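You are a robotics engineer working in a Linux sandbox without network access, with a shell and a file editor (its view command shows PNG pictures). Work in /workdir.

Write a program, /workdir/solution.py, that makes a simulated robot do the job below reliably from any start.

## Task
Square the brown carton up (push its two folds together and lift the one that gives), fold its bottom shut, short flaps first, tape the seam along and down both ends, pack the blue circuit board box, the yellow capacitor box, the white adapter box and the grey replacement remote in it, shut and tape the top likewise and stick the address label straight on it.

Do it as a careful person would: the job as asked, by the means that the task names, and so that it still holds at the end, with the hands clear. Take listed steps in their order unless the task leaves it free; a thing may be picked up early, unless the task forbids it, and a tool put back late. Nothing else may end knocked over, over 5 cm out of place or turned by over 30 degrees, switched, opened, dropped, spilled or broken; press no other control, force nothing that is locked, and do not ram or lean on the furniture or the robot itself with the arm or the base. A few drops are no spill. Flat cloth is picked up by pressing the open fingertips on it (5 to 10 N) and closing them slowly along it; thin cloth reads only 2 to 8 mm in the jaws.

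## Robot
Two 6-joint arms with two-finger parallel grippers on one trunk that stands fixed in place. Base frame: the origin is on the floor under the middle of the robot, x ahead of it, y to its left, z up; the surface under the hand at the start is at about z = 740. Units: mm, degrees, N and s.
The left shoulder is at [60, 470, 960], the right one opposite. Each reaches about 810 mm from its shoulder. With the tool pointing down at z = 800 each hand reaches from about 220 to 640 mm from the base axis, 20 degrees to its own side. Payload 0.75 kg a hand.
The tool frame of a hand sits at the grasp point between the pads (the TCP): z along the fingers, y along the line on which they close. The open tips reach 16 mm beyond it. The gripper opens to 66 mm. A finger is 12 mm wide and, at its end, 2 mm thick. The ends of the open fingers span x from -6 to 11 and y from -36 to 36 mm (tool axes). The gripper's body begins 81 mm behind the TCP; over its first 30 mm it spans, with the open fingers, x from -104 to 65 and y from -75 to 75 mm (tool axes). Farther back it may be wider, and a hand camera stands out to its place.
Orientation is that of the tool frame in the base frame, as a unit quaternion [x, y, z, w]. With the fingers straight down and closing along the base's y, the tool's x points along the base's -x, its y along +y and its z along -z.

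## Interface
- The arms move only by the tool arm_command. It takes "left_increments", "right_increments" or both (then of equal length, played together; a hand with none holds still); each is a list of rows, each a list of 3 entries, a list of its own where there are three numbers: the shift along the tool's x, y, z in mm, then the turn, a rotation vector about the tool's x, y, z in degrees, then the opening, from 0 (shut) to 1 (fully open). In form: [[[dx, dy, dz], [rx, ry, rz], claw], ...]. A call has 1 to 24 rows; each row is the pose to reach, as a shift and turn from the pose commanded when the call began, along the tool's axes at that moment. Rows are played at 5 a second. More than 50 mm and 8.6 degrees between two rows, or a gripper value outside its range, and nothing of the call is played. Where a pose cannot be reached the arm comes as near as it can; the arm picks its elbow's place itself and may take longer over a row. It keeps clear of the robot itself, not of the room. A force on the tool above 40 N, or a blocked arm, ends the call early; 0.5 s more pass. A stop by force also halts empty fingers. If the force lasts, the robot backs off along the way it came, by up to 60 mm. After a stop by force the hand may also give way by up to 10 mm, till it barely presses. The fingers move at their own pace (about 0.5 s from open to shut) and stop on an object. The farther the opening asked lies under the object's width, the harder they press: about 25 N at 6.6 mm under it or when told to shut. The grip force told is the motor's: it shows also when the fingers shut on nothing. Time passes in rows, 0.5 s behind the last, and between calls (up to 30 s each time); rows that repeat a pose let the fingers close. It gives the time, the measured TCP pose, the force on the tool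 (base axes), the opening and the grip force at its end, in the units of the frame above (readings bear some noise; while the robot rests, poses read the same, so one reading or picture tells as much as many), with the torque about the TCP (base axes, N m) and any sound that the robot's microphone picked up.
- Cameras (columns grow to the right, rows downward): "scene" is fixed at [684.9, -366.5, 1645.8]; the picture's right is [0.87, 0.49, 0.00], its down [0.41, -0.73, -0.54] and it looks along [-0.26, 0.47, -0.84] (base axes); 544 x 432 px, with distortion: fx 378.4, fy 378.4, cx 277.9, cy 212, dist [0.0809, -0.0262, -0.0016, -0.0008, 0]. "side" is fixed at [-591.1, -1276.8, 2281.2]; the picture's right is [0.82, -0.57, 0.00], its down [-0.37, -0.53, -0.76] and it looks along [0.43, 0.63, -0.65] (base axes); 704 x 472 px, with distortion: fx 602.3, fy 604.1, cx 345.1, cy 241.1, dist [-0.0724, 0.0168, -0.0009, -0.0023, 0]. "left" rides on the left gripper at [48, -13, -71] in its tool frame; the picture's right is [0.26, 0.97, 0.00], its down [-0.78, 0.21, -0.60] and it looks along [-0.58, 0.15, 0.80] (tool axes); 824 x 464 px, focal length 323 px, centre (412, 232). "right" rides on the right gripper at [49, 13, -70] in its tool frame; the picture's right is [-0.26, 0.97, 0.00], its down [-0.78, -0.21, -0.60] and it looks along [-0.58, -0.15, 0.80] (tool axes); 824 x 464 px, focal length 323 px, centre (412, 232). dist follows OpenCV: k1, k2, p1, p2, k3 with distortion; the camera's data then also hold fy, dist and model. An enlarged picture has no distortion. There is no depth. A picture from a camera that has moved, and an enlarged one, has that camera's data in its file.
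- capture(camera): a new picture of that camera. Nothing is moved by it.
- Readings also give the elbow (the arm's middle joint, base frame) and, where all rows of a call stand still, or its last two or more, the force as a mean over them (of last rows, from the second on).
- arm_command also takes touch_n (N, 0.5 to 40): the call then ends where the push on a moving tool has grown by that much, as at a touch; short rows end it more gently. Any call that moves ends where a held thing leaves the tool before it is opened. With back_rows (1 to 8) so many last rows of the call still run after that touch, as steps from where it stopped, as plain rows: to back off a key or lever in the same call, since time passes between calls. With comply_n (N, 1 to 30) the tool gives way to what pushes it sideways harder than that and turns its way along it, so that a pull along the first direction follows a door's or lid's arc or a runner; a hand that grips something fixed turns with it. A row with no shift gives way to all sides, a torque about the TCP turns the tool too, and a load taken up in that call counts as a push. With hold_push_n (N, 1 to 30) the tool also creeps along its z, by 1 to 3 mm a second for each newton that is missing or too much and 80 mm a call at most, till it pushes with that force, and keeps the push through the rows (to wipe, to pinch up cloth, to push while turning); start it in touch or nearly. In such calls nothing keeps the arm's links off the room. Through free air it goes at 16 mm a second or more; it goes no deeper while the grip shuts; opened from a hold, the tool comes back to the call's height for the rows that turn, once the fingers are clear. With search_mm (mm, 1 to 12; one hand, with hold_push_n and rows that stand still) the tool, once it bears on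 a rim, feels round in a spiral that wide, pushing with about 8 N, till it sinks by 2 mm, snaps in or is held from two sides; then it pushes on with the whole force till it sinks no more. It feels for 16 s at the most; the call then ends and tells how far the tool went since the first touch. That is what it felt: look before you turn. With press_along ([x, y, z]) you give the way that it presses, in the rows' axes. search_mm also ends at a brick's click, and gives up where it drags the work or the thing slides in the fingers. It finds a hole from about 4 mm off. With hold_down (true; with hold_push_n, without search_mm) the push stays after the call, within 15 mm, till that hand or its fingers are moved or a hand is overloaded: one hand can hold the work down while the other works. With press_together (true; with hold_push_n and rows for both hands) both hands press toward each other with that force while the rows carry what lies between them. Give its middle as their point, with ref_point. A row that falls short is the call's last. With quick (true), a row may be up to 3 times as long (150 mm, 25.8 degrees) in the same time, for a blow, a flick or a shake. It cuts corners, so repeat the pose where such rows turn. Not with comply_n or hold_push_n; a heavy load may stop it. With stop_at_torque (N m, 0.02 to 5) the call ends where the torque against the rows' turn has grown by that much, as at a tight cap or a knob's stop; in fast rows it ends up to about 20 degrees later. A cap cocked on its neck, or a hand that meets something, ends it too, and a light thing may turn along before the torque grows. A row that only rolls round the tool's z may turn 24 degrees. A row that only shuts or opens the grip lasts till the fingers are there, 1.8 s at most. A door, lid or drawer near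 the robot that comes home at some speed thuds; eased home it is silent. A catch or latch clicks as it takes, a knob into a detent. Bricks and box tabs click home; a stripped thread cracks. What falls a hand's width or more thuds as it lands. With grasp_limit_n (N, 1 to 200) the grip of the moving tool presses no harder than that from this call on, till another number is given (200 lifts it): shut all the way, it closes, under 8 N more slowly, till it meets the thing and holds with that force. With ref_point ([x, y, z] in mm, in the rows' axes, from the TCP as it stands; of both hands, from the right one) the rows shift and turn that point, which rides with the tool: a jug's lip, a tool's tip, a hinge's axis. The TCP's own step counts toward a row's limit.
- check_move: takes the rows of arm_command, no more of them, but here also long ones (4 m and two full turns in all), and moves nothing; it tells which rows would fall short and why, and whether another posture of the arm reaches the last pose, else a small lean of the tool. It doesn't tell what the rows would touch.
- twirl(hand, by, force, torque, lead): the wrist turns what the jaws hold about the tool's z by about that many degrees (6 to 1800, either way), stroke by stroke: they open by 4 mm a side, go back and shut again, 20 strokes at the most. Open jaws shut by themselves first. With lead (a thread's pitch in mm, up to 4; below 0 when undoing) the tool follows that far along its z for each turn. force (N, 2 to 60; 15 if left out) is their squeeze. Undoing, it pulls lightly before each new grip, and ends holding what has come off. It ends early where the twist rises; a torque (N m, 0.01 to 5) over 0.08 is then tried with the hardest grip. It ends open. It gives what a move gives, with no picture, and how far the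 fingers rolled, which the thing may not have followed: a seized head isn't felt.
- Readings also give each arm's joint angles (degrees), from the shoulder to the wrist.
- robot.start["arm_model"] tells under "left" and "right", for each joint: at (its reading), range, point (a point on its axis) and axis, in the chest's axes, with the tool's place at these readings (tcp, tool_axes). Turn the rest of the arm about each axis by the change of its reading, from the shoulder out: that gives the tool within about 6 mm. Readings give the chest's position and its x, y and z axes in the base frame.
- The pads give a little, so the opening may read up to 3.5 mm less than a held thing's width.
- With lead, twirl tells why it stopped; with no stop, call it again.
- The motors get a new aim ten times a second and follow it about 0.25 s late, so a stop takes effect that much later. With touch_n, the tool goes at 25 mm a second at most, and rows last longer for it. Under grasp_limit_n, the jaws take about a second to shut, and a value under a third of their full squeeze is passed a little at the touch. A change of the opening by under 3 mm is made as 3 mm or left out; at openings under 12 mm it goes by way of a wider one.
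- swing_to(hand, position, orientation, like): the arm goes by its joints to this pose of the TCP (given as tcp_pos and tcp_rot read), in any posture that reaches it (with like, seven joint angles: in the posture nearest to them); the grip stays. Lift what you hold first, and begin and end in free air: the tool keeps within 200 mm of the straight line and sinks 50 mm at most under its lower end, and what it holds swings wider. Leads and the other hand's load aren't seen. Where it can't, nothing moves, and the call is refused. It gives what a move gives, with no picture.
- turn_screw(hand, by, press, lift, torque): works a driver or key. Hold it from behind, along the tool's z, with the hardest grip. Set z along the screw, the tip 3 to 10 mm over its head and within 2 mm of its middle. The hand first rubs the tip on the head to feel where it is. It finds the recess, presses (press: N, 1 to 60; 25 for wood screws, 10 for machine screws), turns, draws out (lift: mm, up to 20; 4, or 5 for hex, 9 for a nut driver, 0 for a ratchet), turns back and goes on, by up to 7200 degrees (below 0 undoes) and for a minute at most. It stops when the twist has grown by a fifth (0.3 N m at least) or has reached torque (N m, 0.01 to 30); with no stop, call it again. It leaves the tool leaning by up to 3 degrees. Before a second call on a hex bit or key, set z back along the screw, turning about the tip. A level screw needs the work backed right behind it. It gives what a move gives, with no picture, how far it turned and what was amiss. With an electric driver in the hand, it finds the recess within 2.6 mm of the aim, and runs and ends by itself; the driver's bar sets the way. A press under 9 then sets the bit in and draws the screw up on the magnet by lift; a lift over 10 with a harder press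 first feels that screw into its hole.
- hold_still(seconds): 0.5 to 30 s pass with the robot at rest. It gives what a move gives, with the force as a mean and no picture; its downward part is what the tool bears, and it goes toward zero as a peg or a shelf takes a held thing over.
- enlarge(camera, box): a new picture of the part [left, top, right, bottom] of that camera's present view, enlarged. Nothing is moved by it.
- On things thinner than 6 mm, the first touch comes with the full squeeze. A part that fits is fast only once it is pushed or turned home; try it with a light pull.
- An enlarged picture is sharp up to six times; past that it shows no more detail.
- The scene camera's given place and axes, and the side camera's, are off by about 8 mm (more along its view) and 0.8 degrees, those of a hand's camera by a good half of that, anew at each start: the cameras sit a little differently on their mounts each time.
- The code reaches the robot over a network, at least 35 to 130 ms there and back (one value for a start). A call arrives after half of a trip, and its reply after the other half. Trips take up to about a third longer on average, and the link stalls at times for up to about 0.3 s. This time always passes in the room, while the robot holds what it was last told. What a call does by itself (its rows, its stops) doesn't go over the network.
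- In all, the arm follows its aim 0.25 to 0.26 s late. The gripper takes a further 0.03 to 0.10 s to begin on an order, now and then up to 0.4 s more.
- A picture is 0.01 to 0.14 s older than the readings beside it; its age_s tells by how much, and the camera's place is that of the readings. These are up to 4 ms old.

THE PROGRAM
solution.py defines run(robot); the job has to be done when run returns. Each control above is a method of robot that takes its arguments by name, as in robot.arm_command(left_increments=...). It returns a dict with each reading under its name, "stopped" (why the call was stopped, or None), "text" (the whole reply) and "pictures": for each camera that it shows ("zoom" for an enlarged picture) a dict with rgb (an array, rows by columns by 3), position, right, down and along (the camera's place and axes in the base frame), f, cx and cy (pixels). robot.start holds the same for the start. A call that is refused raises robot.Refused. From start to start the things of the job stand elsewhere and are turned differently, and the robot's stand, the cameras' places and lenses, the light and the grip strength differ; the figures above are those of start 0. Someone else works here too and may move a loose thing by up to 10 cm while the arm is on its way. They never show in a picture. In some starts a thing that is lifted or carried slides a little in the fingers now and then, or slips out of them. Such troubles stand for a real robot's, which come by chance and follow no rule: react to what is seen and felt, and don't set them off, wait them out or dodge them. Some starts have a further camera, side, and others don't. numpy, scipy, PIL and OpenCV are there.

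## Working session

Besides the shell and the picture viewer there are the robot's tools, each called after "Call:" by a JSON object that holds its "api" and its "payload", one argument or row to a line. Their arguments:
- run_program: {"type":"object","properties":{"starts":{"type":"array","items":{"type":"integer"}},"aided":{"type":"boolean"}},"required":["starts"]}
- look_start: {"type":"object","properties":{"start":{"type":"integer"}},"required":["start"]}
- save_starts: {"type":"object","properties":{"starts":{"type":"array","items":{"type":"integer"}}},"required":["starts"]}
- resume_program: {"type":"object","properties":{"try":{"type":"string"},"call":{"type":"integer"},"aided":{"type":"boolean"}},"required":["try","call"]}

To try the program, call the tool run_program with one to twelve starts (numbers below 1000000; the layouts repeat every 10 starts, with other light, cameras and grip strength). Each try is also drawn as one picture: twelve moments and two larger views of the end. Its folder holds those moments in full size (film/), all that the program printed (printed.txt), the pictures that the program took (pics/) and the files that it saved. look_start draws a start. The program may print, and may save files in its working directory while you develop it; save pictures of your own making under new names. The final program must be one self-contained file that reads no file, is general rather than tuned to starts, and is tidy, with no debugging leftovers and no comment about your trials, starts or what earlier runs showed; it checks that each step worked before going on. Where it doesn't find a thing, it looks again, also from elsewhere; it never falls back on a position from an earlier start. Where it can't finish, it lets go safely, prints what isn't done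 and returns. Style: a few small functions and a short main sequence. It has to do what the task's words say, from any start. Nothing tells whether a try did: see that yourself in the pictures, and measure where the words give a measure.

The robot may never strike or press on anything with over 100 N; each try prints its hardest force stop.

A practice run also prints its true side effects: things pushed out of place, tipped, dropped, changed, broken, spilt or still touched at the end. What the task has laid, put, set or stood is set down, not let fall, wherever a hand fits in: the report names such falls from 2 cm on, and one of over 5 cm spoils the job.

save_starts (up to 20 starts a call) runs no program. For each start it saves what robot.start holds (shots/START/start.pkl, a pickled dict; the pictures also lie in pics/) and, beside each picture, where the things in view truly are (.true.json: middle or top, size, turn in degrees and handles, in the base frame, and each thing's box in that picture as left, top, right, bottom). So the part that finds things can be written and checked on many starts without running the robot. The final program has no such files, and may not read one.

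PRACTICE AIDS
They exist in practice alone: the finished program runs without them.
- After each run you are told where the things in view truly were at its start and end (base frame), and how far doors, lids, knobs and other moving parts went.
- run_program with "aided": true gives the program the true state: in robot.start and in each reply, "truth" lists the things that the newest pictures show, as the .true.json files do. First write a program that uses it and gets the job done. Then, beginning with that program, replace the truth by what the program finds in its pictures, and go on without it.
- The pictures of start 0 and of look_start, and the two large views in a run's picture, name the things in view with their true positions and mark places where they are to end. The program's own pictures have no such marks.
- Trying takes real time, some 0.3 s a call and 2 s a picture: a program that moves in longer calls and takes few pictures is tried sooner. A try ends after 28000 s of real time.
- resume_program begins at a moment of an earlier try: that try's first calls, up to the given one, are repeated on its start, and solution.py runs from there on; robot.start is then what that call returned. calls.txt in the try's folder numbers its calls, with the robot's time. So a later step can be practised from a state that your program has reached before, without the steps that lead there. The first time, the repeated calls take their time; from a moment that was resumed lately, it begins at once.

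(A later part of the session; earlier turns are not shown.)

Call:
{"api": "run_program", "payload": {
  "starts": [10,11,12,13,14,15,16,17,18,19],
  "aided": true
}}

```text
start 10: the program ran to its end; ended at 1906 s after 887 calls; force stops 0; side effects: none; picture: runs/071_start10/film.png
truly, at the start (base frame, mm): brown carton middle [383.0, 173.0, 742.0], turned -71.0 degrees; blue circuit board box middle [421.0, 536.0, 753.0], turned 1.0 degrees; brown carton inside top [341.0, 158.0, 818.0], turned -71.0 degrees; yellow capacitor box middle [404.0, 434.0, 755.0], turned -85.0 degrees; white adapter box middle [517.0, 406.0, 757.0], turned -98.0 degrees; grey replacement remote middle [389.0, -308.0, 749.0], turned -174.0 degrees; address label middle [603.0, 457.0, 815.0], turned -85.0 degrees; brown carton back bottom flap middle [348.0, 2.0, 751.0], turned to 0.0 degrees (shut 90.0, open 0.0); brown carton back wall middle [432.0, 31.0, 751.0], turned to 178.0 degrees (shut 90.0, open 0.0); brown carton front bottom flap middle [299.0, 144.0, 742.0], turned to 0.0 degrees (shut 90.0, open 0.0); brown carton left bottom flap middle [292.0, 178.0, 748.0], turned to 0.0 degrees (shut 90.0, open 0.0); brown carton left wall middle [372.0, 206.0, 748.0], turned to 2.0 degrees (shut 90.0, open 0.0); brown carton back top flap middle [516.0, 60.0, 751.0], turned to 0.0 degrees (shut 90.0, open 0.0); red tape gun middle [474.0, -123.0, 769.0], turned -7.0 degrees; brown carton front top flap middle [468.0, 201.0, 742.0], turned to 0.0 degrees (shut 90.0, open 0.0); brown carton left top flap middle [452.0, 233.0, 748.0], turned to 0.0 degrees (shut 90.0, open 0.0)
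truly, at the end (base frame, mm): brown carton middle [456.0, 45.0, 792.0], turned -180.0 degrees; blue circuit board box middle [449.0, 124.0, 756.0], turned -89.0 degrees; brown carton inside top [456.0, 122.0, 748.0], turned -180.0 degrees; yellow capacitor box middle [524.0, 123.0, 762.0], turned -90.0 degrees; grey replacement remote middle [462.0, 113.0, 789.0], turned -179.0 degrees; address label middle [457.0, 89.0, 845.0], turned -89.0 degrees; brown carton back top flap middle [453.0, 161.0, 843.0], turned to 90.1 degrees (shut 90.0, open 0.0); brown carton right top flap middle [381.0, 123.0, 839.0], turned to 89.9 degrees (shut 90.0, open 0.0); green polish jar middle [322.0, -538.0, 769.0], turned -90.0 degrees; brown carton back wall middle [452.0, 199.0, 792.0], turned to 91.3 degrees (shut 90.0, open 0.0); red screen brush middle [318.0, -478.0, 785.0], turned -90.0 degrees; brown carton front top flap middle [456.0, 84.0, 843.0], turned to 90.2 degrees (shut 90.0, open 0.0); brown carton left top flap middle [528.0, 122.0, 839.0], turned to 89.9 degrees (shut 90.0, open 0.0); brown carton right wall middle [342.0, 122.0, 792.0], turned to 88.7 degrees (shut 90.0, open 0.0); brown carton back bottom flap middle [453.0, 161.0, 742.0], turned to 90.0 degrees (shut 90.0, open 0.0); brown carton left wall middle [566.0, 123.0, 792.0], turned to 88.7 degrees (shut 90.0, open 0.0)
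truly, parts that move: brown carton back bottom flap turns from 90 (shut) to 0 (open) degrees: 0 at the start, -3 to 90.5 on the way, 90 at the end; brown carton back wall turns from 90 (shut) to 0 (open) degrees: 178 at the start, 45 to 178 on the way, 91.3 at the end; brown carton front bottom flap turns from 90 (shut) to 0 (open) degrees: 0 at the start, -1.5 to 90.5 on the way, 90 at the end; brown carton left bottom flap turns from 90 (shut) to 0 (open) degrees: 0 at the start, -0.5 to 143.2 on the way, 89.7 at the end; brown carton left wall turns from 90 (shut) to 0 (open) degrees: 2 at the start, 2 to 135 on the way, 88.7 at the end; brown carton back top flap turns from 90 (shut) to 0 (open) degrees: 0 at the start, -92.3 to 90.3 on the way, 90.1 at the end; brown carton front top flap turns from 90 (shut) to 0 (open) degrees: 0 at the start, -95.8 to 90.3 on the way, 90.2 at the end; brown carton left top flap turns from 90 (shut) to 0 (open) degrees: 0 at the start, -68.9 to 122.4 on the way, 89.9 at the end

start 11: the program ran to its end; ended at 2262 s after 1099 calls; force stops 0; side effects: so gun is still touched; picture: runs/071_start11/film.png
truly, at the start (base frame, mm): brown carton middle [434.0, 219.0, 742.0], turned -74.0 degrees; blue circuit board box middle [373.0, 432.0, 753.0], turned -88.0 degrees; brown carton inside top [391.0, 206.0, 818.0], turned -74.0 degrees; yellow capacitor box middle [481.0, 403.0, 755.0], turned 22.0 degrees; white adapter box middle [512.0, 499.0, 757.0], turned 15.0 degrees; grey replacement remote middle [482.0, -283.0, 749.0], turned -173.0 degrees; address label middle [688.0, 494.0, 815.0], turned -123.0 degrees; brown carton back bottom flap middle [391.0, 50.0, 751.0], turned to 0.0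 degrees (shut 90.0, open 0.0); brown carton right bottom flap middle [405.0, 18.0, 744.0], turned to -0.0 degrees (shut 90.0, open 0.0); brown carton back wall middle [477.0, 75.0, 751.0], turned to 178.0 degrees (shut 90.0, open 0.0); brown carton front bottom flap middle [349.0, 194.0, 742.0], turned to 0.0 degrees (shut 90.0, open 0.0); brown carton right wall middle [487.0, 41.0, 744.0], turned to 2.0 degrees (shut 90.0, open 0.0); brown carton left bottom flap middle [343.0, 229.0, 748.0], turned to 0.0 degrees (shut 90.0, open 0.0); brown carton left wall middle [424.0, 253.0, 748.0], turned to 2.0 degrees (shut 90.0, open 0.0); brown carton left top flap middle [505.0, 277.0, 748.0], turned to 0.0 degrees (shut 90.0, open 0.0); red tape gun middle [497.0, -147.0, 769.0], turned 11.0 degrees
truly, at the end (base frame, mm): brown carton middle [368.0, -144.0, 792.0], turned 154.0 degrees; blue circuit board box middle [402.0, -69.0, 757.0], turned -116.0 degrees; brown carton inside top [401.0, -75.0, 748.0], turned 154.0 degrees; yellow capacitor box middle [460.0, -103.0, 762.0], turned -115.0 degrees; white adapter box middle [337.0, -44.0, 764.0], turned -116.0 degrees; grey replacement remote middle [402.0, -84.0, 789.0], turned 155.0 degrees; address label middle [688.0, 494.0, 815.0], turned -123.0 degrees; green polish jar middle [372.0, -538.0, 769.0], turned -90.0 degrees; red screen brush middle [368.0, -478.0, 785.0], turned -90.0 degrees; brown carton back top flap middle [420.0, -31.0, 867.0], turned to 50.3 degrees (shut 90.0, open 0.0); brown carton back wall middle [432.0, -5.0, 792.0], turned to 90.9 degrees (shut 90.0, open 0.0); screen care caddy middle [552.0, -465.0, 755.0], turned -90.0 degrees; brown carton right top flap middle [334.0,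 -42.0, 841.0], turned to 87.6 degrees (shut 90.0, open 0.0)
truly, parts that move: brown carton back bottom flap turns from 90 (shut) to 0 (open) degrees: 0 at the start, -2.5 to 90.5 on the way, 90 at the end; brown carton right bottom flap turns from 90 (shut) to 0 (open) degrees: -0 at the start, -0 to 152.4 on the way, 89.7 at the end; brown carton back wall turns from 90 (shut) to 0 (open) degrees: 178 at the start, 45 to 178 on the way, 90.9 at the end; brown carton front bottom flap turns from 90 (shut) to 0 (open) degrees: 0 at the start, -1.5 to 90.5 on the way, 90 at the end; brown carton right wall turns from 90 (shut) to 0 (open) degrees: 2 at the start, 2 to 135 on the way, 89.1 at the end; brown carton left bottom flap turns from 90 (shut) to 0 (open) degrees: 0 at the start, -0.2 to 142.6 on the way, 89.7 at the end; brown carton left wall turns from 90 (shut) to 0 (open) degrees: 2 at the start, 2 to 135 on the way, 89.1 at the end; brown carton left top flap turns from 90 (shut) to 0 (open) degrees: 0 at the start, -70.9 to 122.5 on the way, 86.3 at the end
TROUBLE at stage 18 2261.6 given up []

start 12: the program ran to its end; ended at 1960 s after 907 calls; force stops 0; side effects: none; picture: runs/071_start12/film.png
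truly, at the start (base frame, mm): brown carton middle [502.0, 225.0, 742.0], turned -111.0 degrees; blue circuit board box middle [407.0, 483.0, 753.0], turned -96.0 degrees; brown carton inside top [460.0, 241.0, 818.0], turned -111.0 degrees; yellow capacitor box middle [520.0, 541.0, 755.0], turned 51.0 degrees; white adapter box middle [526.0, 425.0, 757.0], turned -94.0 degrees; grey replacement remote middle [469.0, -316.0, 749.0], turned 173.0 degrees; address label middle [679.0, 530.0, 815.0], turned -93.0 degrees; brown carton right bottom flap middle [357.0, 82.0, 744.0], turned to -0.0 degrees (shut 90.0, open 0.0); brown carton back bottom flap middle [366.0, 116.0, 751.0], turned to 0.0 degrees (shut 90.0, open 0.0); brown carton right wall middle [436.0, 52.0, 744.0], turned to 2.0 degrees (shut 90.0, open 0.0); brown carton back wall middle [449.0, 85.0, 751.0], turned to 178.0 degrees (shut 90.0, open 0.0); brown carton left bottom flap middle [435.0, 288.0, 748.0], turned to 0.0 degrees (shut 90.0, open 0.0); brown carton front bottom flap middle [419.0, 257.0, 742.0], turned to 0.0 degrees (shut 90.0, open 0.0); brown carton back top flap middle [532.0, 53.0, 751.0], turned to 0.0 degrees (shut 90.0, open 0.0); red tape gun middle [502.0, -151.0, 769.0], turned 0.0 degrees; brown carton left wall middle [514.0, 258.0, 748.0], turned to 2.0 degrees (shut 90.0, open 0.0)
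truly, at the end (base frame, mm): brown carton middle [448.0, 47.0, 792.0], turned -180.0 degrees; blue circuit board box middle [445.0, 127.0, 756.0], turned -90.0 degrees; brown carton inside top [447.0, 124.0, 748.0], turned -180.0 degrees; yellow capacitor box middle [516.0, 126.0, 762.0], turned 91.0 degrees; white adapter box middle [372.0, 126.0, 764.0], turned -89.0 degrees; grey replacement remote middle [449.0, 118.0, 789.0], turned -180.0 degrees; address label middle [448.0, 92.0, 845.0], turned -90.0 degrees; brown carton back top flap middle [442.0, 162.0, 843.0], turned to 90.1 degrees (shut 90.0, open 0.0); brown carton right top flap middle [371.0, 124.0, 839.0], turned to 89.9 degrees (shut 90.0, open 0.0); brown carton back wall middle [442.0, 201.0, 792.0], turned to 91.8 degrees (shut 90.0, open 0.0); red screen brush middle [368.0, -478.0, 785.0], turned -90.0 degrees; brown carton front top flap middle [448.0, 85.0, 843.0], turned to 90.2 degrees (shut 90.0, open 0.0); brown carton left top flap middle [519.0, 123.0, 839.0], turned to 89.9 degrees (shut 90.0, open 0.0); brown carton right wall middle [333.0, 123.0, 792.0], turned to 88.2 degrees (shut 90.0, open 0.0); brown carton back bottom flap middle [442.0, 162.0, 742.0], turned to 90.0 degrees (shut 90.0, open 0.0); brown carton left wall middle [557.0, 125.0, 792.0], turned to 88.2 degrees (shut 90.0, open 0.0)
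truly, parts that move: brown carton right bottom flap turns from 90 (shut) to 0 (open) degrees: -0 at the start, -0 to 153.7 on the way, 89.7 at the end; brown carton back bottom flap turns from 90 (shut) to 0 (open) degrees: 0 at the start, -2.5 to 90.5 on the way, 90 at the end; brown carton right wall turns from 90 (shut) to 0 (open) degrees: 2 at the start, 2 to 135 on the way, 88.2 at the end; brown carton back wall turns from 90 (shut) to 0 (open) degrees: 178 at the start, 45 to 178 on the way, 91.8 at the end; brown carton left bottom flap turns from 90 (shut) to 0 (open) degrees: 0 at the start, 0 to 143.4 on the way, 89.7 at the end; brown carton front bottom flap turns from 90 (shut) to 0 (open) degrees: 0 at the start, -1.5 to 90.4 on the way, 90 at the end; brown carton back top flap turns from 90 (shut) to 0 (open) degrees: 0 at the start, -93.5 to 90.3 on the way, 90.1 at the end; brown carton left wall turns from 90 (shut) to 0 (open) degrees: 2 at the start, 2 to 135 on the way, 88.2 at the end

start 13: the program ran to its end; ended at 2294 s after 1137 calls; force stops 0; side effects: so gun is still touched; picture: runs/071_start13/film.png
truly, at the start (base frame, mm): brown carton middle [421.0, 206.0, 742.0], turned -83.0 degrees; blue circuit board box middle [354.0, 543.0, 753.0], turned 30.0 degrees; brown carton inside top [376.0, 201.0, 818.0], turned -83.0 degrees; yellow capacitor box middle [340.0, 414.0, 755.0], turned -103.0 degrees; white adapter box middle [496.0, 416.0, 757.0], turned -49.0 degrees; grey replacement remote middle [451.0, -303.0, 749.0], turned -15.0 degrees; address label middle [614.0, 496.0, 815.0], turned -73.0 degrees; brown carton back bottom flap middle [350.0, 47.0, 751.0], turned to 0.0 degrees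 (shut 90.0, open 0.0); brown carton right bottom flap middle [358.0, 13.0, 744.0], turned to -0.0 degrees (shut 90.0, open 0.0); brown carton back wall middle [438.0, 57.0, 751.0], turned to 178.0 degrees (shut 90.0, open 0.0); brown carton front bottom flap middle [333.0, 196.0, 742.0], turned to 0.0 degrees (shut 90.0, open 0.0); brown carton right wall middle [442.0, 22.0, 744.0], turned to 2.0 degrees (shut 90.0, open 0.0); brown carton left bottom flap middle [332.0, 231.0, 748.0], turned to 0.0 degrees (shut 90.0, open 0.0); brown carton left wall middle [417.0, 241.0, 748.0], turned to 2.0 degrees (shut 90.0, open 0.0); brown carton back top flap middle [526.0, 68.0, 751.0], turned to 0.0 degrees (shut 90.0, open 0.0); brown carton right top flap middle [527.0, 32.0, 744.0], turned to -0.0 degrees (shut 90.0, open 0.0)
truly, at the end (base frame, mm): brown carton middle [366.0, -136.0, 792.0], turned 155.0 degrees; blue circuit board box middle [396.0, -63.0, 757.0], turned 65.0 degrees; brown carton inside top [398.0, -66.0, 748.0], turned 155.0 degrees; yellow capacitor box middle [461.0, -90.0, 762.0], turned -115.0 degrees; white adapter box middle [331.0, -32.0, 764.0], turned -114.0 degrees; grey replacement remote middle [388.0, -73.0, 789.0], turned -24.0 degrees; address label middle [614.0, 496.0, 815.0], turned -73.0 degrees; green polish jar middle [322.0, -538.0, 769.0], turned -90.0 degrees; red screen brush middle [318.0, -478.0, 785.0], turned -90.0 degrees; brown carton back top flap middle [415.0, -22.0, 867.0], turned to 50.5 degrees (shut 90.0, open 0.0); screen care caddy middle [502.0, -465.0, 755.0], turned -90.0 degrees; brown carton back wall middle [428.0, 5.0, 792.0], turned to 91.2 degrees (shut 90.0, open 0.0); brown carton right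 top flap middle [330.0, -34.0, 841.0], turned to 87.9 degrees (shut 90.0, open 0.0); label feeder middle [639.0, 504.0, 777.0], turned -73.0 degrees; brown carton right wall middle [295.0, -19.0, 792.0], turned to 88.8 degrees (shut 90.0, open 0.0); carton leaflet middle [724.0, 163.0, 873.0], turned -87.0 degrees
truly, parts that move: brown carton back bottom flap turns from 90 (shut) to 0 (open) degrees: 0 at the start, -3.1 to 90.5 on the way, 90 at the end; brown carton right bottom flap turns from 90 (shut) to 0 (open) degrees: -0 at the start, -0 to 154.4 on the way, 89.7 at the end; brown carton back wall turns from 90 (shut) to 0 (open) degrees: 178 at the start, 45 to 178 on the way, 91.2 at the end; brown carton front bottom flap turns from 90 (shut) to 0 (open) degrees: 0 at the start, -1.5 to 90.5 on the way, 90 at the end; brown carton right wall turns from 90 (shut) to 0 (open) degrees: 2 at the start, 2 to 135 on the way, 88.8 at the end; brown carton left bottom flap turns from 90 (shut) to 0 (open) degrees: 0 at the start, -0.9 to 143.9 on the way, 89.7 at the end; brown carton left wall turns from 90 (shut) to 0 (open) degrees: 2 at the start, 2 to 135 on the way, 88.8 at the end; brown carton back top flap turns from 90 (shut) to 0 (open) degrees: 0 at the start, -94.2 to 90.4 on the way, 50.5 at the end
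TROUBLE at stage 18 2294.4 given up []

start 14: the program ran to its end; ended at 2261 s after 1118 calls; force stops 0; side effects: so gun is still touched; picture: runs/071_start14/film.png
truly, at the start (base frame, mm): brown carton middle [346.0, 217.0, 742.0], turned -85.0 degrees; blue circuit board box middle [347.0, 505.0, 753.0], turned 112.0 degrees; brown carton inside top [301.0, 213.0, 818.0], turned -85.0 degrees; yellow capacitor box middle [499.0, 377.0, 755.0], turned 68.0 degrees; white adapter box middle [491.0, 510.0, 757.0], turned -87.0 degrees; grey replacement remote middle [446.0, -279.0, 749.0], turned -151.0 degrees; address label middle [638.0, 473.0, 815.0], turned -58.0 degrees; brown carton back bottom flap middle [270.0, 60.0, 751.0], turned to 0.0 degrees (shut 90.0, open 0.0); brown carton right bottom flap middle [277.0, 25.0, 744.0], turned to -0.0 degrees (shut 90.0, open 0.0); brown carton back wall middle [359.0, 68.0, 751.0], turned to 178.0 degrees (shut 90.0, open 0.0); brown carton right wall middle [362.0, 32.0, 744.0], turned to 2.0 degrees (shut 90.0, open 0.0); brown carton back top flap middle [447.0, 75.0, 751.0], turned to 0.0 degrees (shut 90.0, open 0.0); red tape gun middle [414.0, -108.0, 769.0], turned -6.0 degrees; brown carton front bottom flap middle [257.0, 209.0, 742.0], turned to 0.0 degrees (shut 90.0, open 0.0); brown carton left bottom flap middle [258.0, 245.0, 748.0], turned to 0.0 degrees (shut 90.0, open 0.0); brown carton left wall middle [343.0, 252.0, 748.0], turned to 2.0 degrees (shut 90.0, open 0.0)
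truly, at the end (base frame, mm): brown carton middle [373.0, -132.0, 792.0], turned 155.0 degrees; blue circuit board box middle [406.0, -57.0, 757.0], turned 66.0 degrees; brown carton inside top [405.0, -62.0, 748.0], turned 155.0 degrees; white adapter box middle [339.0, -33.0, 764.0], turned -117.0 degrees; grey replacement remote middle [402.0, -74.0, 789.0], turned 156.0 degrees; address label middle [638.0, 473.0, 815.0], turned -58.0 degrees; green polish jar middle [272.0, -538.0, 769.0], turned -90.0 degrees; red screen brush middle [268.0, -478.0, 785.0], turned -90.0 degrees; screen care caddy middle [452.0, -465.0, 755.0], turned -90.0 degrees; brown carton back top flap middle [422.0, -18.0, 867.0], turned to 51.2 degrees (shut 90.0, open 0.0); brown carton back wall middle [435.0, 9.0, 792.0], turned to 91.0 degrees (shut 90.0, open 0.0); brown carton right top flap middle [337.0, -31.0, 841.0], turned to 87.7 degrees (shut 90.0, open 0.0); carton leaflet middle [692.0, 150.0, 873.0], turned -92.0 degrees; label feeder middle [660.0, 487.0, 777.0], turned -58.0 degrees; brown carton right wall middle [302.0, -15.0, 792.0], turned to 89.0 degrees (shut 90.0, open 0.0)
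truly, parts that move: brown carton back bottom flap turns from 90 (shut) to 0 (open) degrees: 0 at the start, -2.8 to 90.5 on the way, 90 at the end; brown carton right bottom flap turns from 90 (shut) to 0 (open) degrees: -0 at the start, -0 to 152.7 on the way, 89.7 at the end; brown carton back wall turns from 90 (shut) to 0 (open) degrees: 178 at the start, 45 to 178 on the way, 91 at the end; brown carton right wall turns from 90 (shut) to 0 (open) degrees: 2 at the start, 2 to 135 on the way, 89 at the end; brown carton back top flap turns from 90 (shut) to 0 (open) degrees: 0 at the start, -92.4 to 90.4 on the way, 51.2 at the end; brown carton front bottom flap turns from 90 (shut) to 0 (open) degrees: 0 at the start, -1.5 to 90.4 on the way, 90 at the end; brown carton left bottom flap turns from 90 (shut) to 0 (open) degrees: 0 at the start, 0 to 142.4 on the way, 89.7 at the end; brown carton left wall turns from 90 (shut) to 0 (open) degrees: 2 at the start, 2 to 135 on the way, 89 at the end
TROUBLE at stage 18 2260.5 given up []

start 15: the program ran to its end; ended at 2290 s after 1120 calls; force stops 1, the hardest at 40 N; side effects: so gun is still touched; picture: runs/071_start15/film.png
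truly, at the start (base frame, mm): brown carton middle [492.0, 212.0, 742.0], turned -87.0 degrees; blue circuit board box middle [491.0, 544.0, 753.0], turned 179.0 degrees; brown carton inside top [448.0, 209.0, 818.0], turned -87.0 degrees; yellow capacitor box middle [354.0, 436.0, 755.0], turned 43.0 degrees; white adapter box middle [509.0, 400.0, 757.0], turned -35.0 degrees; grey replacement remote middle [486.0, -249.0, 749.0], turned -179.0 degrees; address label middle [654.0, 465.0, 815.0], turned -111.0 degrees; brown carton back bottom flap middle [411.0, 57.0, 751.0], turned to 0.0 degrees (shut 90.0, open 0.0); brown carton right bottom flap middle [417.0, 22.0, 744.0], turned to -0.0 degrees (shut 90.0, open 0.0); brown carton back wall middle [500.0, 62.0, 751.0], turned to 178.0 degrees (shut 90.0, open 0.0); brown carton front bottom flap middle [403.0, 207.0, 742.0], turned to 0.0 degrees (shut 90.0, open 0.0); red tape gun middle [462.0, -118.0, 769.0], turned 9.0 degrees; brown carton left bottom flap middle [405.0, 242.0, 748.0], turned to 0.0 degrees (shut 90.0, open 0.0); brown carton left wall middle [490.0, 247.0, 748.0], turned to 2.0 degrees (shut 90.0, open 0.0); brown carton back top flap middle [588.0, 66.0, 751.0], turned to 0.0 degrees (shut 90.0, open 0.0); brown carton front top flap middle [581.0, 216.0, 742.0], turned to 0.0 degrees (shut 90.0, open 0.0)
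truly, at the end (base frame, mm): brown carton middle [374.0, -136.0, 792.0], turned 155.0 degrees; blue circuit board box middle [406.0, -65.0, 757.0], turned 64.0 degrees; brown carton inside top [406.0, -66.0, 748.0], turned 155.0 degrees; yellow capacitor box middle [474.0, -93.0, 762.0], turned 63.0 degrees; white adapter box middle [343.0, -35.0, 764.0], turned -116.0 degrees; grey replacement remote middle [408.0, -75.0, 789.0], turned 155.0 degrees; address label middle [654.0, 465.0, 815.0], turned -111.0 degrees; red screen brush middle [318.0, -478.0, 785.0], turned -90.0 degrees; screen care caddy middle [502.0, -465.0, 755.0], turned -90.0 degrees; brown carton back top flap middle [426.0, -22.0, 868.0], turned to 49.7 degrees (shut 90.0, open 0.0); brown carton back wall middle [438.0, 4.0, 792.0], turned to 90.5 degrees (shut 90.0, open 0.0); brown carton right top flap middle [339.0, -34.0, 841.0], turned to 87.2 degrees (shut 90.0, open 0.0); label feeder middle [678.0, 456.0, 777.0], turned -111.0 degrees
truly, parts that move: brown carton back bottom flap turns from 90 (shut) to 0 (open) degrees: 0 at the start, -2.5 to 90.5 on the way, 90 at the end; brown carton right bottom flap turns from 90 (shut) to 0 (open) degrees: -0 at the start, -0 to 153 on the way, 89.7 at the end; brown carton back wall turns from 90 (shut) to 0 (open) degrees: 178 at the start, 45 to 178 on the way, 90.5 at the end; brown carton front bottom flap turns from 90 (shut) to 0 (open) degrees: 0 at the start, -1.5 to 90.5 on the way, 90 at the end; brown carton left bottom flap turns from 90 (shut) to 0 (open) degrees: 0 at the start, -0.9 to 142.3 on the way, 89.7 at the end; brown carton left wall turns from 90 (shut) to 0 (open) degrees: 2 at the start, 2 to 135 on the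 way, 89.5 at the end; brown carton back top flap turns from 90 (shut) to 0 (open) degrees: 0 at the start, -95.9 to 90.4 on the way, 49.7 at the end; brown carton front top flap turns from 90 (shut) to 0 (open) degrees: 0 at the start, -98.1 to 3.7 on the way, -48.2 at the end
TROUBLE at stage 18 2290.1 given up []

start 16: the program ran to its end; ended at 2347 s after 1113 calls; force stops 1, the hardest at 40 N; side effects: so gun is still touched; picture: runs/071_start16/film.png
truly, at the start (base frame, mm): blue circuit board box middle [369.0, 466.0, 753.0], turned -83.0 degrees; brown carton inside top [477.0, 229.0, 818.0], turned -95.0 degrees; yellow capacitor box middle [471.0, 470.0, 755.0], turned -104.0 degrees; white adapter box middle [558.0, 489.0, 757.0], turned -82.0 degrees; grey replacement remote middle [599.0, -285.0, 749.0], turned -13.0 degrees; address label middle [664.0, 526.0, 815.0], turned -114.0 degrees; brown carton right bottom flap middle [420.0, 49.0, 744.0], turned to -0.0 degrees (shut 90.0, open 0.0); brown carton back bottom flap middle [419.0, 84.0, 751.0], turned to 0.0 degrees (shut 90.0, open 0.0); brown carton right wall middle [504.0, 41.0, 744.0], turned to 2.0 degrees (shut 90.0, open 0.0); brown carton back wall middle [508.0, 76.0, 751.0], turned to 178.0 degrees (shut 90.0, open 0.0); brown carton left bottom flap middle [441.0, 268.0, 748.0], turned to 0.0 degrees (shut 90.0, open 0.0); brown carton front bottom flap middle [433.0, 234.0, 742.0], turned to 0.0 degrees (shut 90.0, open 0.0); red tape gun middle [512.0, -128.0, 769.0], turned -13.0 degrees; brown carton left wall middle [525.0, 260.0, 748.0], turned to 2.0 degrees (shut 90.0, open 0.0); brown carton right top flap middle [589.0, 33.0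, 744.0], turned to -0.0 degrees (shut 90.0, open 0.0); brown carton back top flap middle [596.0, 67.0, 751.0], turned to 0.0 degrees (shut 90.0, open 0.0)
truly, at the end (base frame, mm): brown carton middle [368.0, -139.0, 792.0], turned 154.0 degrees; blue circuit board box middle [398.0, -73.0, 757.0], turned -116.0 degrees; brown carton inside top [402.0, -71.0, 748.0], turned 154.0 degrees; yellow capacitor box middle [464.0, -103.0, 762.0], turned -118.0 degrees; white adapter box middle [332.0, -40.0, 764.0], turned -119.0 degrees; grey replacement remote middle [392.0, -81.0, 789.0], turned -27.0 degrees; address label middle [664.0, 526.0, 815.0], turned -114.0 degrees; green polish jar middle [372.0, -538.0, 769.0], turned -90.0 degrees; red screen brush middle [368.0, -478.0, 785.0], turned -90.0 degrees; brown carton back top flap middle [420.0, -27.0, 867.0], turned to 51.1 degrees (shut 90.0, open 0.0); brown carton back wall middle [434.0, -1.0, 792.0], turned to 90.9 degrees (shut 90.0, open 0.0); brown carton right top flap middle [335.0, -37.0, 841.0], turned to 87.7 degrees (shut 90.0, open 0.0); screen care caddy middle [552.0, -465.0, 755.0], turned -90.0 degrees; brown carton right wall middle [300.0, -21.0, 792.0], turned to 89.1 degrees (shut 90.0, open 0.0)
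truly, parts that move: brown carton right bottom flap turns from 90 (shut) to 0 (open) degrees: -0 at the start, -0 to 153.6 on the way, 89.7 at the end; brown carton back bottom flap turns from 90 (shut) to 0 (open) degrees: 0 at the start, -2.5 to 90.5 on the way, 90 at the end; brown carton right wall turns from 90 (shut) to 0 (open) degrees: 2 at the start, 2 to 135 on the way, 89.1 at the end; brown carton back wall turns from 90 (shut) to 0 (open) degrees: 178 at the start, 45 to 178 on the way, 90.9 at the end; brown carton left bottom flap turns from 90 (shut) to 0 (open) degrees: 0 at the start, 0 to 142.7 on the way, 89.7 at the end; brown carton front bottom flap turns from 90 (shut) to 0 (open) degrees: 0 at the start, -1.5 to 90.6 on the way, 90 at the end; brown carton left wall turns from 90 (shut) to 0 (open) degrees: 2 at the start, 2 to 135 on the way, 89.1 at the end; brown carton right top flap turns from 90 (shut) to 0 (open) degrees: -0 at the start, -67.8 to 119.9 on the way, 87.7 at the end
TROUBLE at stage 18 2346.6 given up []

start 17: the program ran to its end; ended at 2415 s after 1160 calls; force stops 0; side effects: so gun is still touched; picture: runs/071_start17/film.png
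truly, at the start (base frame, mm): brown carton middle [452.0, 243.0, 742.0], turned -83.0 degrees; blue circuit board box middle [336.0, 538.0, 753.0], turned 1.0 degrees; brown carton inside top [408.0, 238.0, 818.0], turned -83.0 degrees; yellow capacitor box middle [385.0, 432.0, 755.0], turned 24.0 degrees; white adapter box middle [535.0, 427.0, 757.0], turned -117.0 degrees; grey replacement remote middle [392.0, -286.0, 749.0], turned -144.0 degrees; address label middle [645.0, 498.0, 815.0], turned -76.0 degrees; brown carton back bottom flap middle [382.0, 84.0, 751.0], turned to 0.0 degrees (shut 90.0, open 0.0); brown carton right bottom flap middle [390.0, 50.0, 744.0], turned to -0.0 degrees (shut 90.0, open 0.0); brown carton back wall middle [470.0, 95.0, 751.0], turned to 178.0 degrees (shut 90.0, open 0.0); brown carton right wall middle [475.0, 60.0, 744.0], turned to 2.0 degrees (shut 90.0, open 0.0); red tape gun middle [439.0, -129.0, 769.0], turned -5.0 degrees; brown carton front bottom flap middle [364.0, 233.0, 742.0], turned to 0.0 degrees (shut 90.0, open 0.0); brown carton left bottom flap middle [364.0, 268.0, 748.0], turned to 0.0 degrees (shut 90.0, open 0.0); brown carton left wall middle [448.0, 278.0, 748.0], turned to 2.0 degrees (shut 90.0, open 0.0); brown carton right top flap middle [559.0, 70.0, 744.0], turned to -0.0 degrees (shut 90.0, open 0.0)
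truly, at the end (base frame, mm): brown carton middle [367.0, -132.0, 792.0], turned 155.0 degrees; blue circuit board box middle [399.0, -61.0, 757.0], turned -115.0 degrees; brown carton inside top [399.0, -62.0, 748.0], turned 155.0 degrees; yellow capacitor box middle [461.0, -93.0, 762.0], turned -115.0 degrees; white adapter box middle [334.0, -30.0, 764.0], turned -116.0 degrees; grey replacement remote middle [400.0, -69.0, 789.0], turned 155.0 degrees; address label middle [645.0, 498.0, 815.0], turned -76.0 degrees; brown carton back top flap middle [418.0, -19.0, 867.0], turned to 51.5 degrees (shut 90.0, open 0.0); screen care caddy middle [502.0, -465.0, 755.0], turned -90.0 degrees; brown carton back wall middle [430.0, 8.0, 792.0], turned to 90.6 degrees (shut 90.0, open 0.0); brown carton right top flap middle [332.0, -31.0, 841.0], turned to 87.4 degrees (shut 90.0, open 0.0); brown carton right wall middle [297.0, -15.0, 792.0], turned to 89.4 degrees (shut 90.0, open 0.0); label feeder middle [670.0, 504.0, 777.0], turned -76.0 degrees
truly, parts that move: brown carton back bottom flap turns from 90 (shut) to 0 (open) degrees: 0 at the start, -3 to 90.5 on the way, 90 at the end; brown carton right bottom flap turns from 90 (shut) to 0 (open) degrees: -0 at the start, -0 to 152.9 on the way, 89.7 at the end; brown carton back wall turns from 90 (shut) to 0 (open) degrees: 178 at the start, 45 to 178 on the way, 90.6 at the end; brown carton right wall turns from 90 (shut) to 0 (open) degrees: 2 at the start, 2 to 135 on the way, 89.4 at the end; brown carton front bottom flap turns from 90 (shut) to 0 (open) degrees: 0 at the start, -1.5 to 90.6 on the way, 90 at the end; brown carton left bottom flap turns from 90 (shut) to 0 (open) degrees: 0 at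 the start, 0 to 142.8 on the way, 89.7 at the end; brown carton left wall turns from 90 (shut) to 0 (open) degrees: 2 at the start, 2 to 135 on the way, 89.4 at the end; brown carton right top flap turns from 90 (shut) to 0 (open) degrees: -0 at the start, -68.3 to 119.9 on the way, 87.4 at the end
TROUBLE at stage 18 2415.0 given up []

start 18: the program ran to its end; ended at 2384 s after 1153 calls; force stops 0; side effects: so gun is still touched; picture: runs/071_start18/film.png
truly, at the start (base frame, mm): brown carton middle [412.0, 220.0, 742.0], turned -91.0 degrees; blue circuit board box middle [409.0, 531.0, 753.0], turned -24.0 degrees; brown carton inside top [367.0, 221.0, 818.0], turned -91.0 degrees; yellow capacitor box middle [395.0, 392.0, 755.0], turned -31.0 degrees; white adapter box middle [513.0, 410.0, 757.0], turned -62.0 degrees; grey replacement remote middle [383.0, -254.0, 749.0], turned 172.0 degrees; address label middle [653.0, 489.0, 815.0], turned -105.0 degrees; brown carton back bottom flap middle [321.0, 71.0, 751.0], turned to 0.0 degrees (shut 90.0, open 0.0); brown carton back wall middle [410.0, 70.0, 751.0], turned to 178.0 degrees (shut 90.0, open 0.0); brown carton front bottom flap middle [323.0, 221.0, 742.0], turned to 0.0 degrees (shut 90.0, open 0.0); brown carton back top flap middle [499.0, 69.0, 751.0], turned to 0.0 degrees (shut 90.0, open 0.0); red tape gun middle [442.0, -139.0, 769.0], turned 0.0 degrees; brown carton left bottom flap middle [327.0, 256.0, 748.0], turned to 0.0 degrees (shut 90.0, open 0.0); brown carton left wall middle [412.0, 255.0, 748.0], turned to 2.0 degrees (shut 90.0, open 0.0); brown carton left top flap middle [497.0, 254.0, 748.0], turned to 0.0 degrees (shut 90.0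, open 0.0); brown carton front top flap middle [500.0, 219.0, 742.0], turned to 0.0 degrees (shut 90.0, open 0.0)
truly, at the end (base frame, mm): brown carton middle [377.0, -134.0, 792.0], turned 154.0 degrees; blue circuit board box middle [407.0, -62.0, 756.0], turned -115.0 degrees; brown carton inside top [410.0, -65.0, 748.0], turned 154.0 degrees; yellow capacitor box middle [469.0, -89.0, 762.0], turned -116.0 degrees; white adapter box middle [343.0, -30.0, 764.0], turned -116.0 degrees; grey replacement remote middle [410.0, -74.0, 789.0], turned 155.0 degrees; address label middle [653.0, 489.0, 815.0], turned -105.0 degrees; green polish jar middle [322.0, -538.0, 769.0], turned -90.0 degrees; red screen brush middle [318.0, -478.0, 785.0], turned -90.0 degrees; screen care caddy middle [502.0, -465.0, 755.0], turned -90.0 degrees; brown carton back top flap middle [426.0, -21.0, 867.0], turned to 51.5 degrees (shut 90.0, open 0.0); brown carton back wall middle [439.0, 6.0, 792.0], turned to 91.7 degrees (shut 90.0, open 0.0); brown carton right top flap middle [342.0, -31.0, 840.0], turned to 88.4 degrees (shut 90.0, open 0.0); label feeder middle [678.0, 482.0, 777.0], turned -105.0 degrees; carton leaflet middle [730.0, 173.0, 873.0], turned -88.0 degrees; brown carton right wall middle [307.0, -16.0, 792.0], turned to 88.3 degrees (shut 90.0, open 0.0)
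truly, parts that move: brown carton back bottom flap turns from 90 (shut) to 0 (open) degrees: 0 at the start, -3 to 90.4 on the way, 90 at the end; brown carton back wall turns from 90 (shut) to 0 (open) degrees: 178 at the start, 45 to 178 on the way, 91.7 at the end; brown carton front bottom flap turns from 90 (shut) to 0 (open) degrees: 0 at the start, -1.5 to 90.4 on the way, 90 at the end; brown carton back top flap turns from 90 (shut) to 0 (open) degrees: 0 at the start, -91.6 to 90.5 on the way, 51.5 at the end; brown carton left bottom flap turns from 90 (shut) to 0 (open) degrees: 0 at the start, -1.3 to 142.3 on the way, 89.7 at the end; brown carton left wall turns from 90 (shut) to 0 (open) degrees: 2 at the start, 2 to 135 on the way, 88.3 at the end; brown carton left top flap turns from 90 (shut) to 0 (open) degrees: 0 at the start, -70.5 to 122.6 on the way, 85.8 at the end; brown carton front top flap turns from 90 (shut) to 0 (open) degrees: 0 at the start, -96.9 to 3 on the way, -36.7 at the end
TROUBLE at stage 18 2383.5 given up []

start 19: the program ran to its end; ended at 2259 s after 1127 calls; force stops 0; side effects: so gun is still touched; picture: runs/071_start19/film.png
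truly, at the start (base frame, mm): brown carton middle [502.0, 215.0, 742.0], turned -90.0 degrees; blue circuit board box middle [363.0, 502.0, 753.0], turned -114.0 degrees; brown carton inside top [457.0, 215.0, 818.0], turned -90.0 degrees; yellow capacitor box middle [492.0, 550.0, 755.0], turned -37.0 degrees; white adapter box middle [484.0, 421.0, 757.0], turned -75.0 degrees; grey replacement remote middle [468.0, -314.0, 749.0], turned 9.0 degrees; address label middle [672.0, 475.0, 815.0], turned -90.0 degrees; brown carton back bottom flap middle [413.0, 65.0, 751.0], turned to 0.0 degrees (shut 90.0, open 0.0); brown carton right bottom flap middle [417.0, 30.0, 744.0], turned to -0.0 degrees (shut 90.0, open 0.0); brown carton front bottom flap middle [413.0, 215.0, 742.0], turned to 0.0 degrees (shut 90.0, open 0.0); brown carton back wall middle [502.0, 65.0, 751.0], turned to 178.0 degrees (shut 90.0, open 0.0); brown carton right wall middle [502.0, 30.0, 744.0], turned to 2.0 degrees (shut 90.0, open 0.0); brown carton left bottom flap middle [417.0, 250.0, 748.0], turned to 0.0 degrees (shut 90.0, open 0.0); brown carton left wall middle [502.0, 250.0, 748.0], turned to 2.0 degrees (shut 90.0, open 0.0); red tape gun middle [511.0, -140.0, 769.0], turned 0.0 degrees; brown carton back top flap middle [591.0, 65.0, 751.0], turned to 0.0 degrees (shut 90.0, open 0.0)
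truly, at the end (base frame, mm): brown carton middle [373.0, -137.0, 792.0], turned 154.0 degrees; blue circuit board box middle [408.0, -62.0, 756.0], turned -116.0 degrees; brown carton inside top [407.0, -68.0, 748.0], turned 154.0 degrees; yellow capacitor box middle [468.0, -93.0, 762.0], turned -117.0 degrees; white adapter box middle [342.0, -29.0, 764.0], turned -117.0 degrees; grey replacement remote middle [399.0, -73.0, 789.0], turned -26.0 degrees; address label middle [672.0, 475.0, 815.0], turned -90.0 degrees; green polish jar middle [372.0, -538.0, 769.0], turned -90.0 degrees; red screen brush middle [368.0, -478.0, 785.0], turned -90.0 degrees; brown carton back top flap middle [427.0, -25.0, 867.0], turned to 50.4 degrees (shut 90.0, open 0.0); brown carton right top flap middle [340.0, -35.0, 841.0], turned to 87.2 degrees (shut 90.0, open 0.0); brown carton back wall middle [440.0, 1.0, 792.0], turned to 90.3 degrees (shut 90.0, open 0.0); screen care caddy middle [552.0, -465.0, 755.0], turned -90.0 degrees; brown carton right wall middle [306.0, -19.0, 792.0], turned to 89.7 degrees (shut 90.0, open 0.0)
truly, parts that move: brown carton back bottom flap turns from 90 (shut) to 0 (open) degrees: 0 at the start, -2.8 to 90.5 on the way, 90 at the end; brown carton right bottom flap turns from 90 (shut) to 0 (open) degrees: -0 at the start, -0 to 153.3 on the way, 89.7 at the end; brown carton front bottom flap turns from 90 (shut) to 0 (open) degrees: 0 at the start, -1.5 to 90.6 on the way, 90 at the end; brown carton back wall turns from 90 (shut) to 0 (open) degrees: 178 at the start, 45 to 178 on the way, 90.3 at the end; brown carton right wall turns from 90 (shut) to 0 (open) degrees: 2 at the start, 2 to 135 on the way, 89.7 at the end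; brown carton left bottom flap turns from 90 (shut) to 0 (open) degrees: 0 at the start, -0.4 to 143.3 on the way, 89.7 at the end; brown carton left wall turns from 90 (shut) to 0 (open) degrees: 2 at the start, 2 to 135 on the way, 89.7 at the end; brown carton back top flap turns from 90 (shut) to 0 (open) degrees: 0 at the start, -94.3 to 90.4 on the way, 50.4 at the end
TROUBLE at stage 18 2259.1 given up []
```

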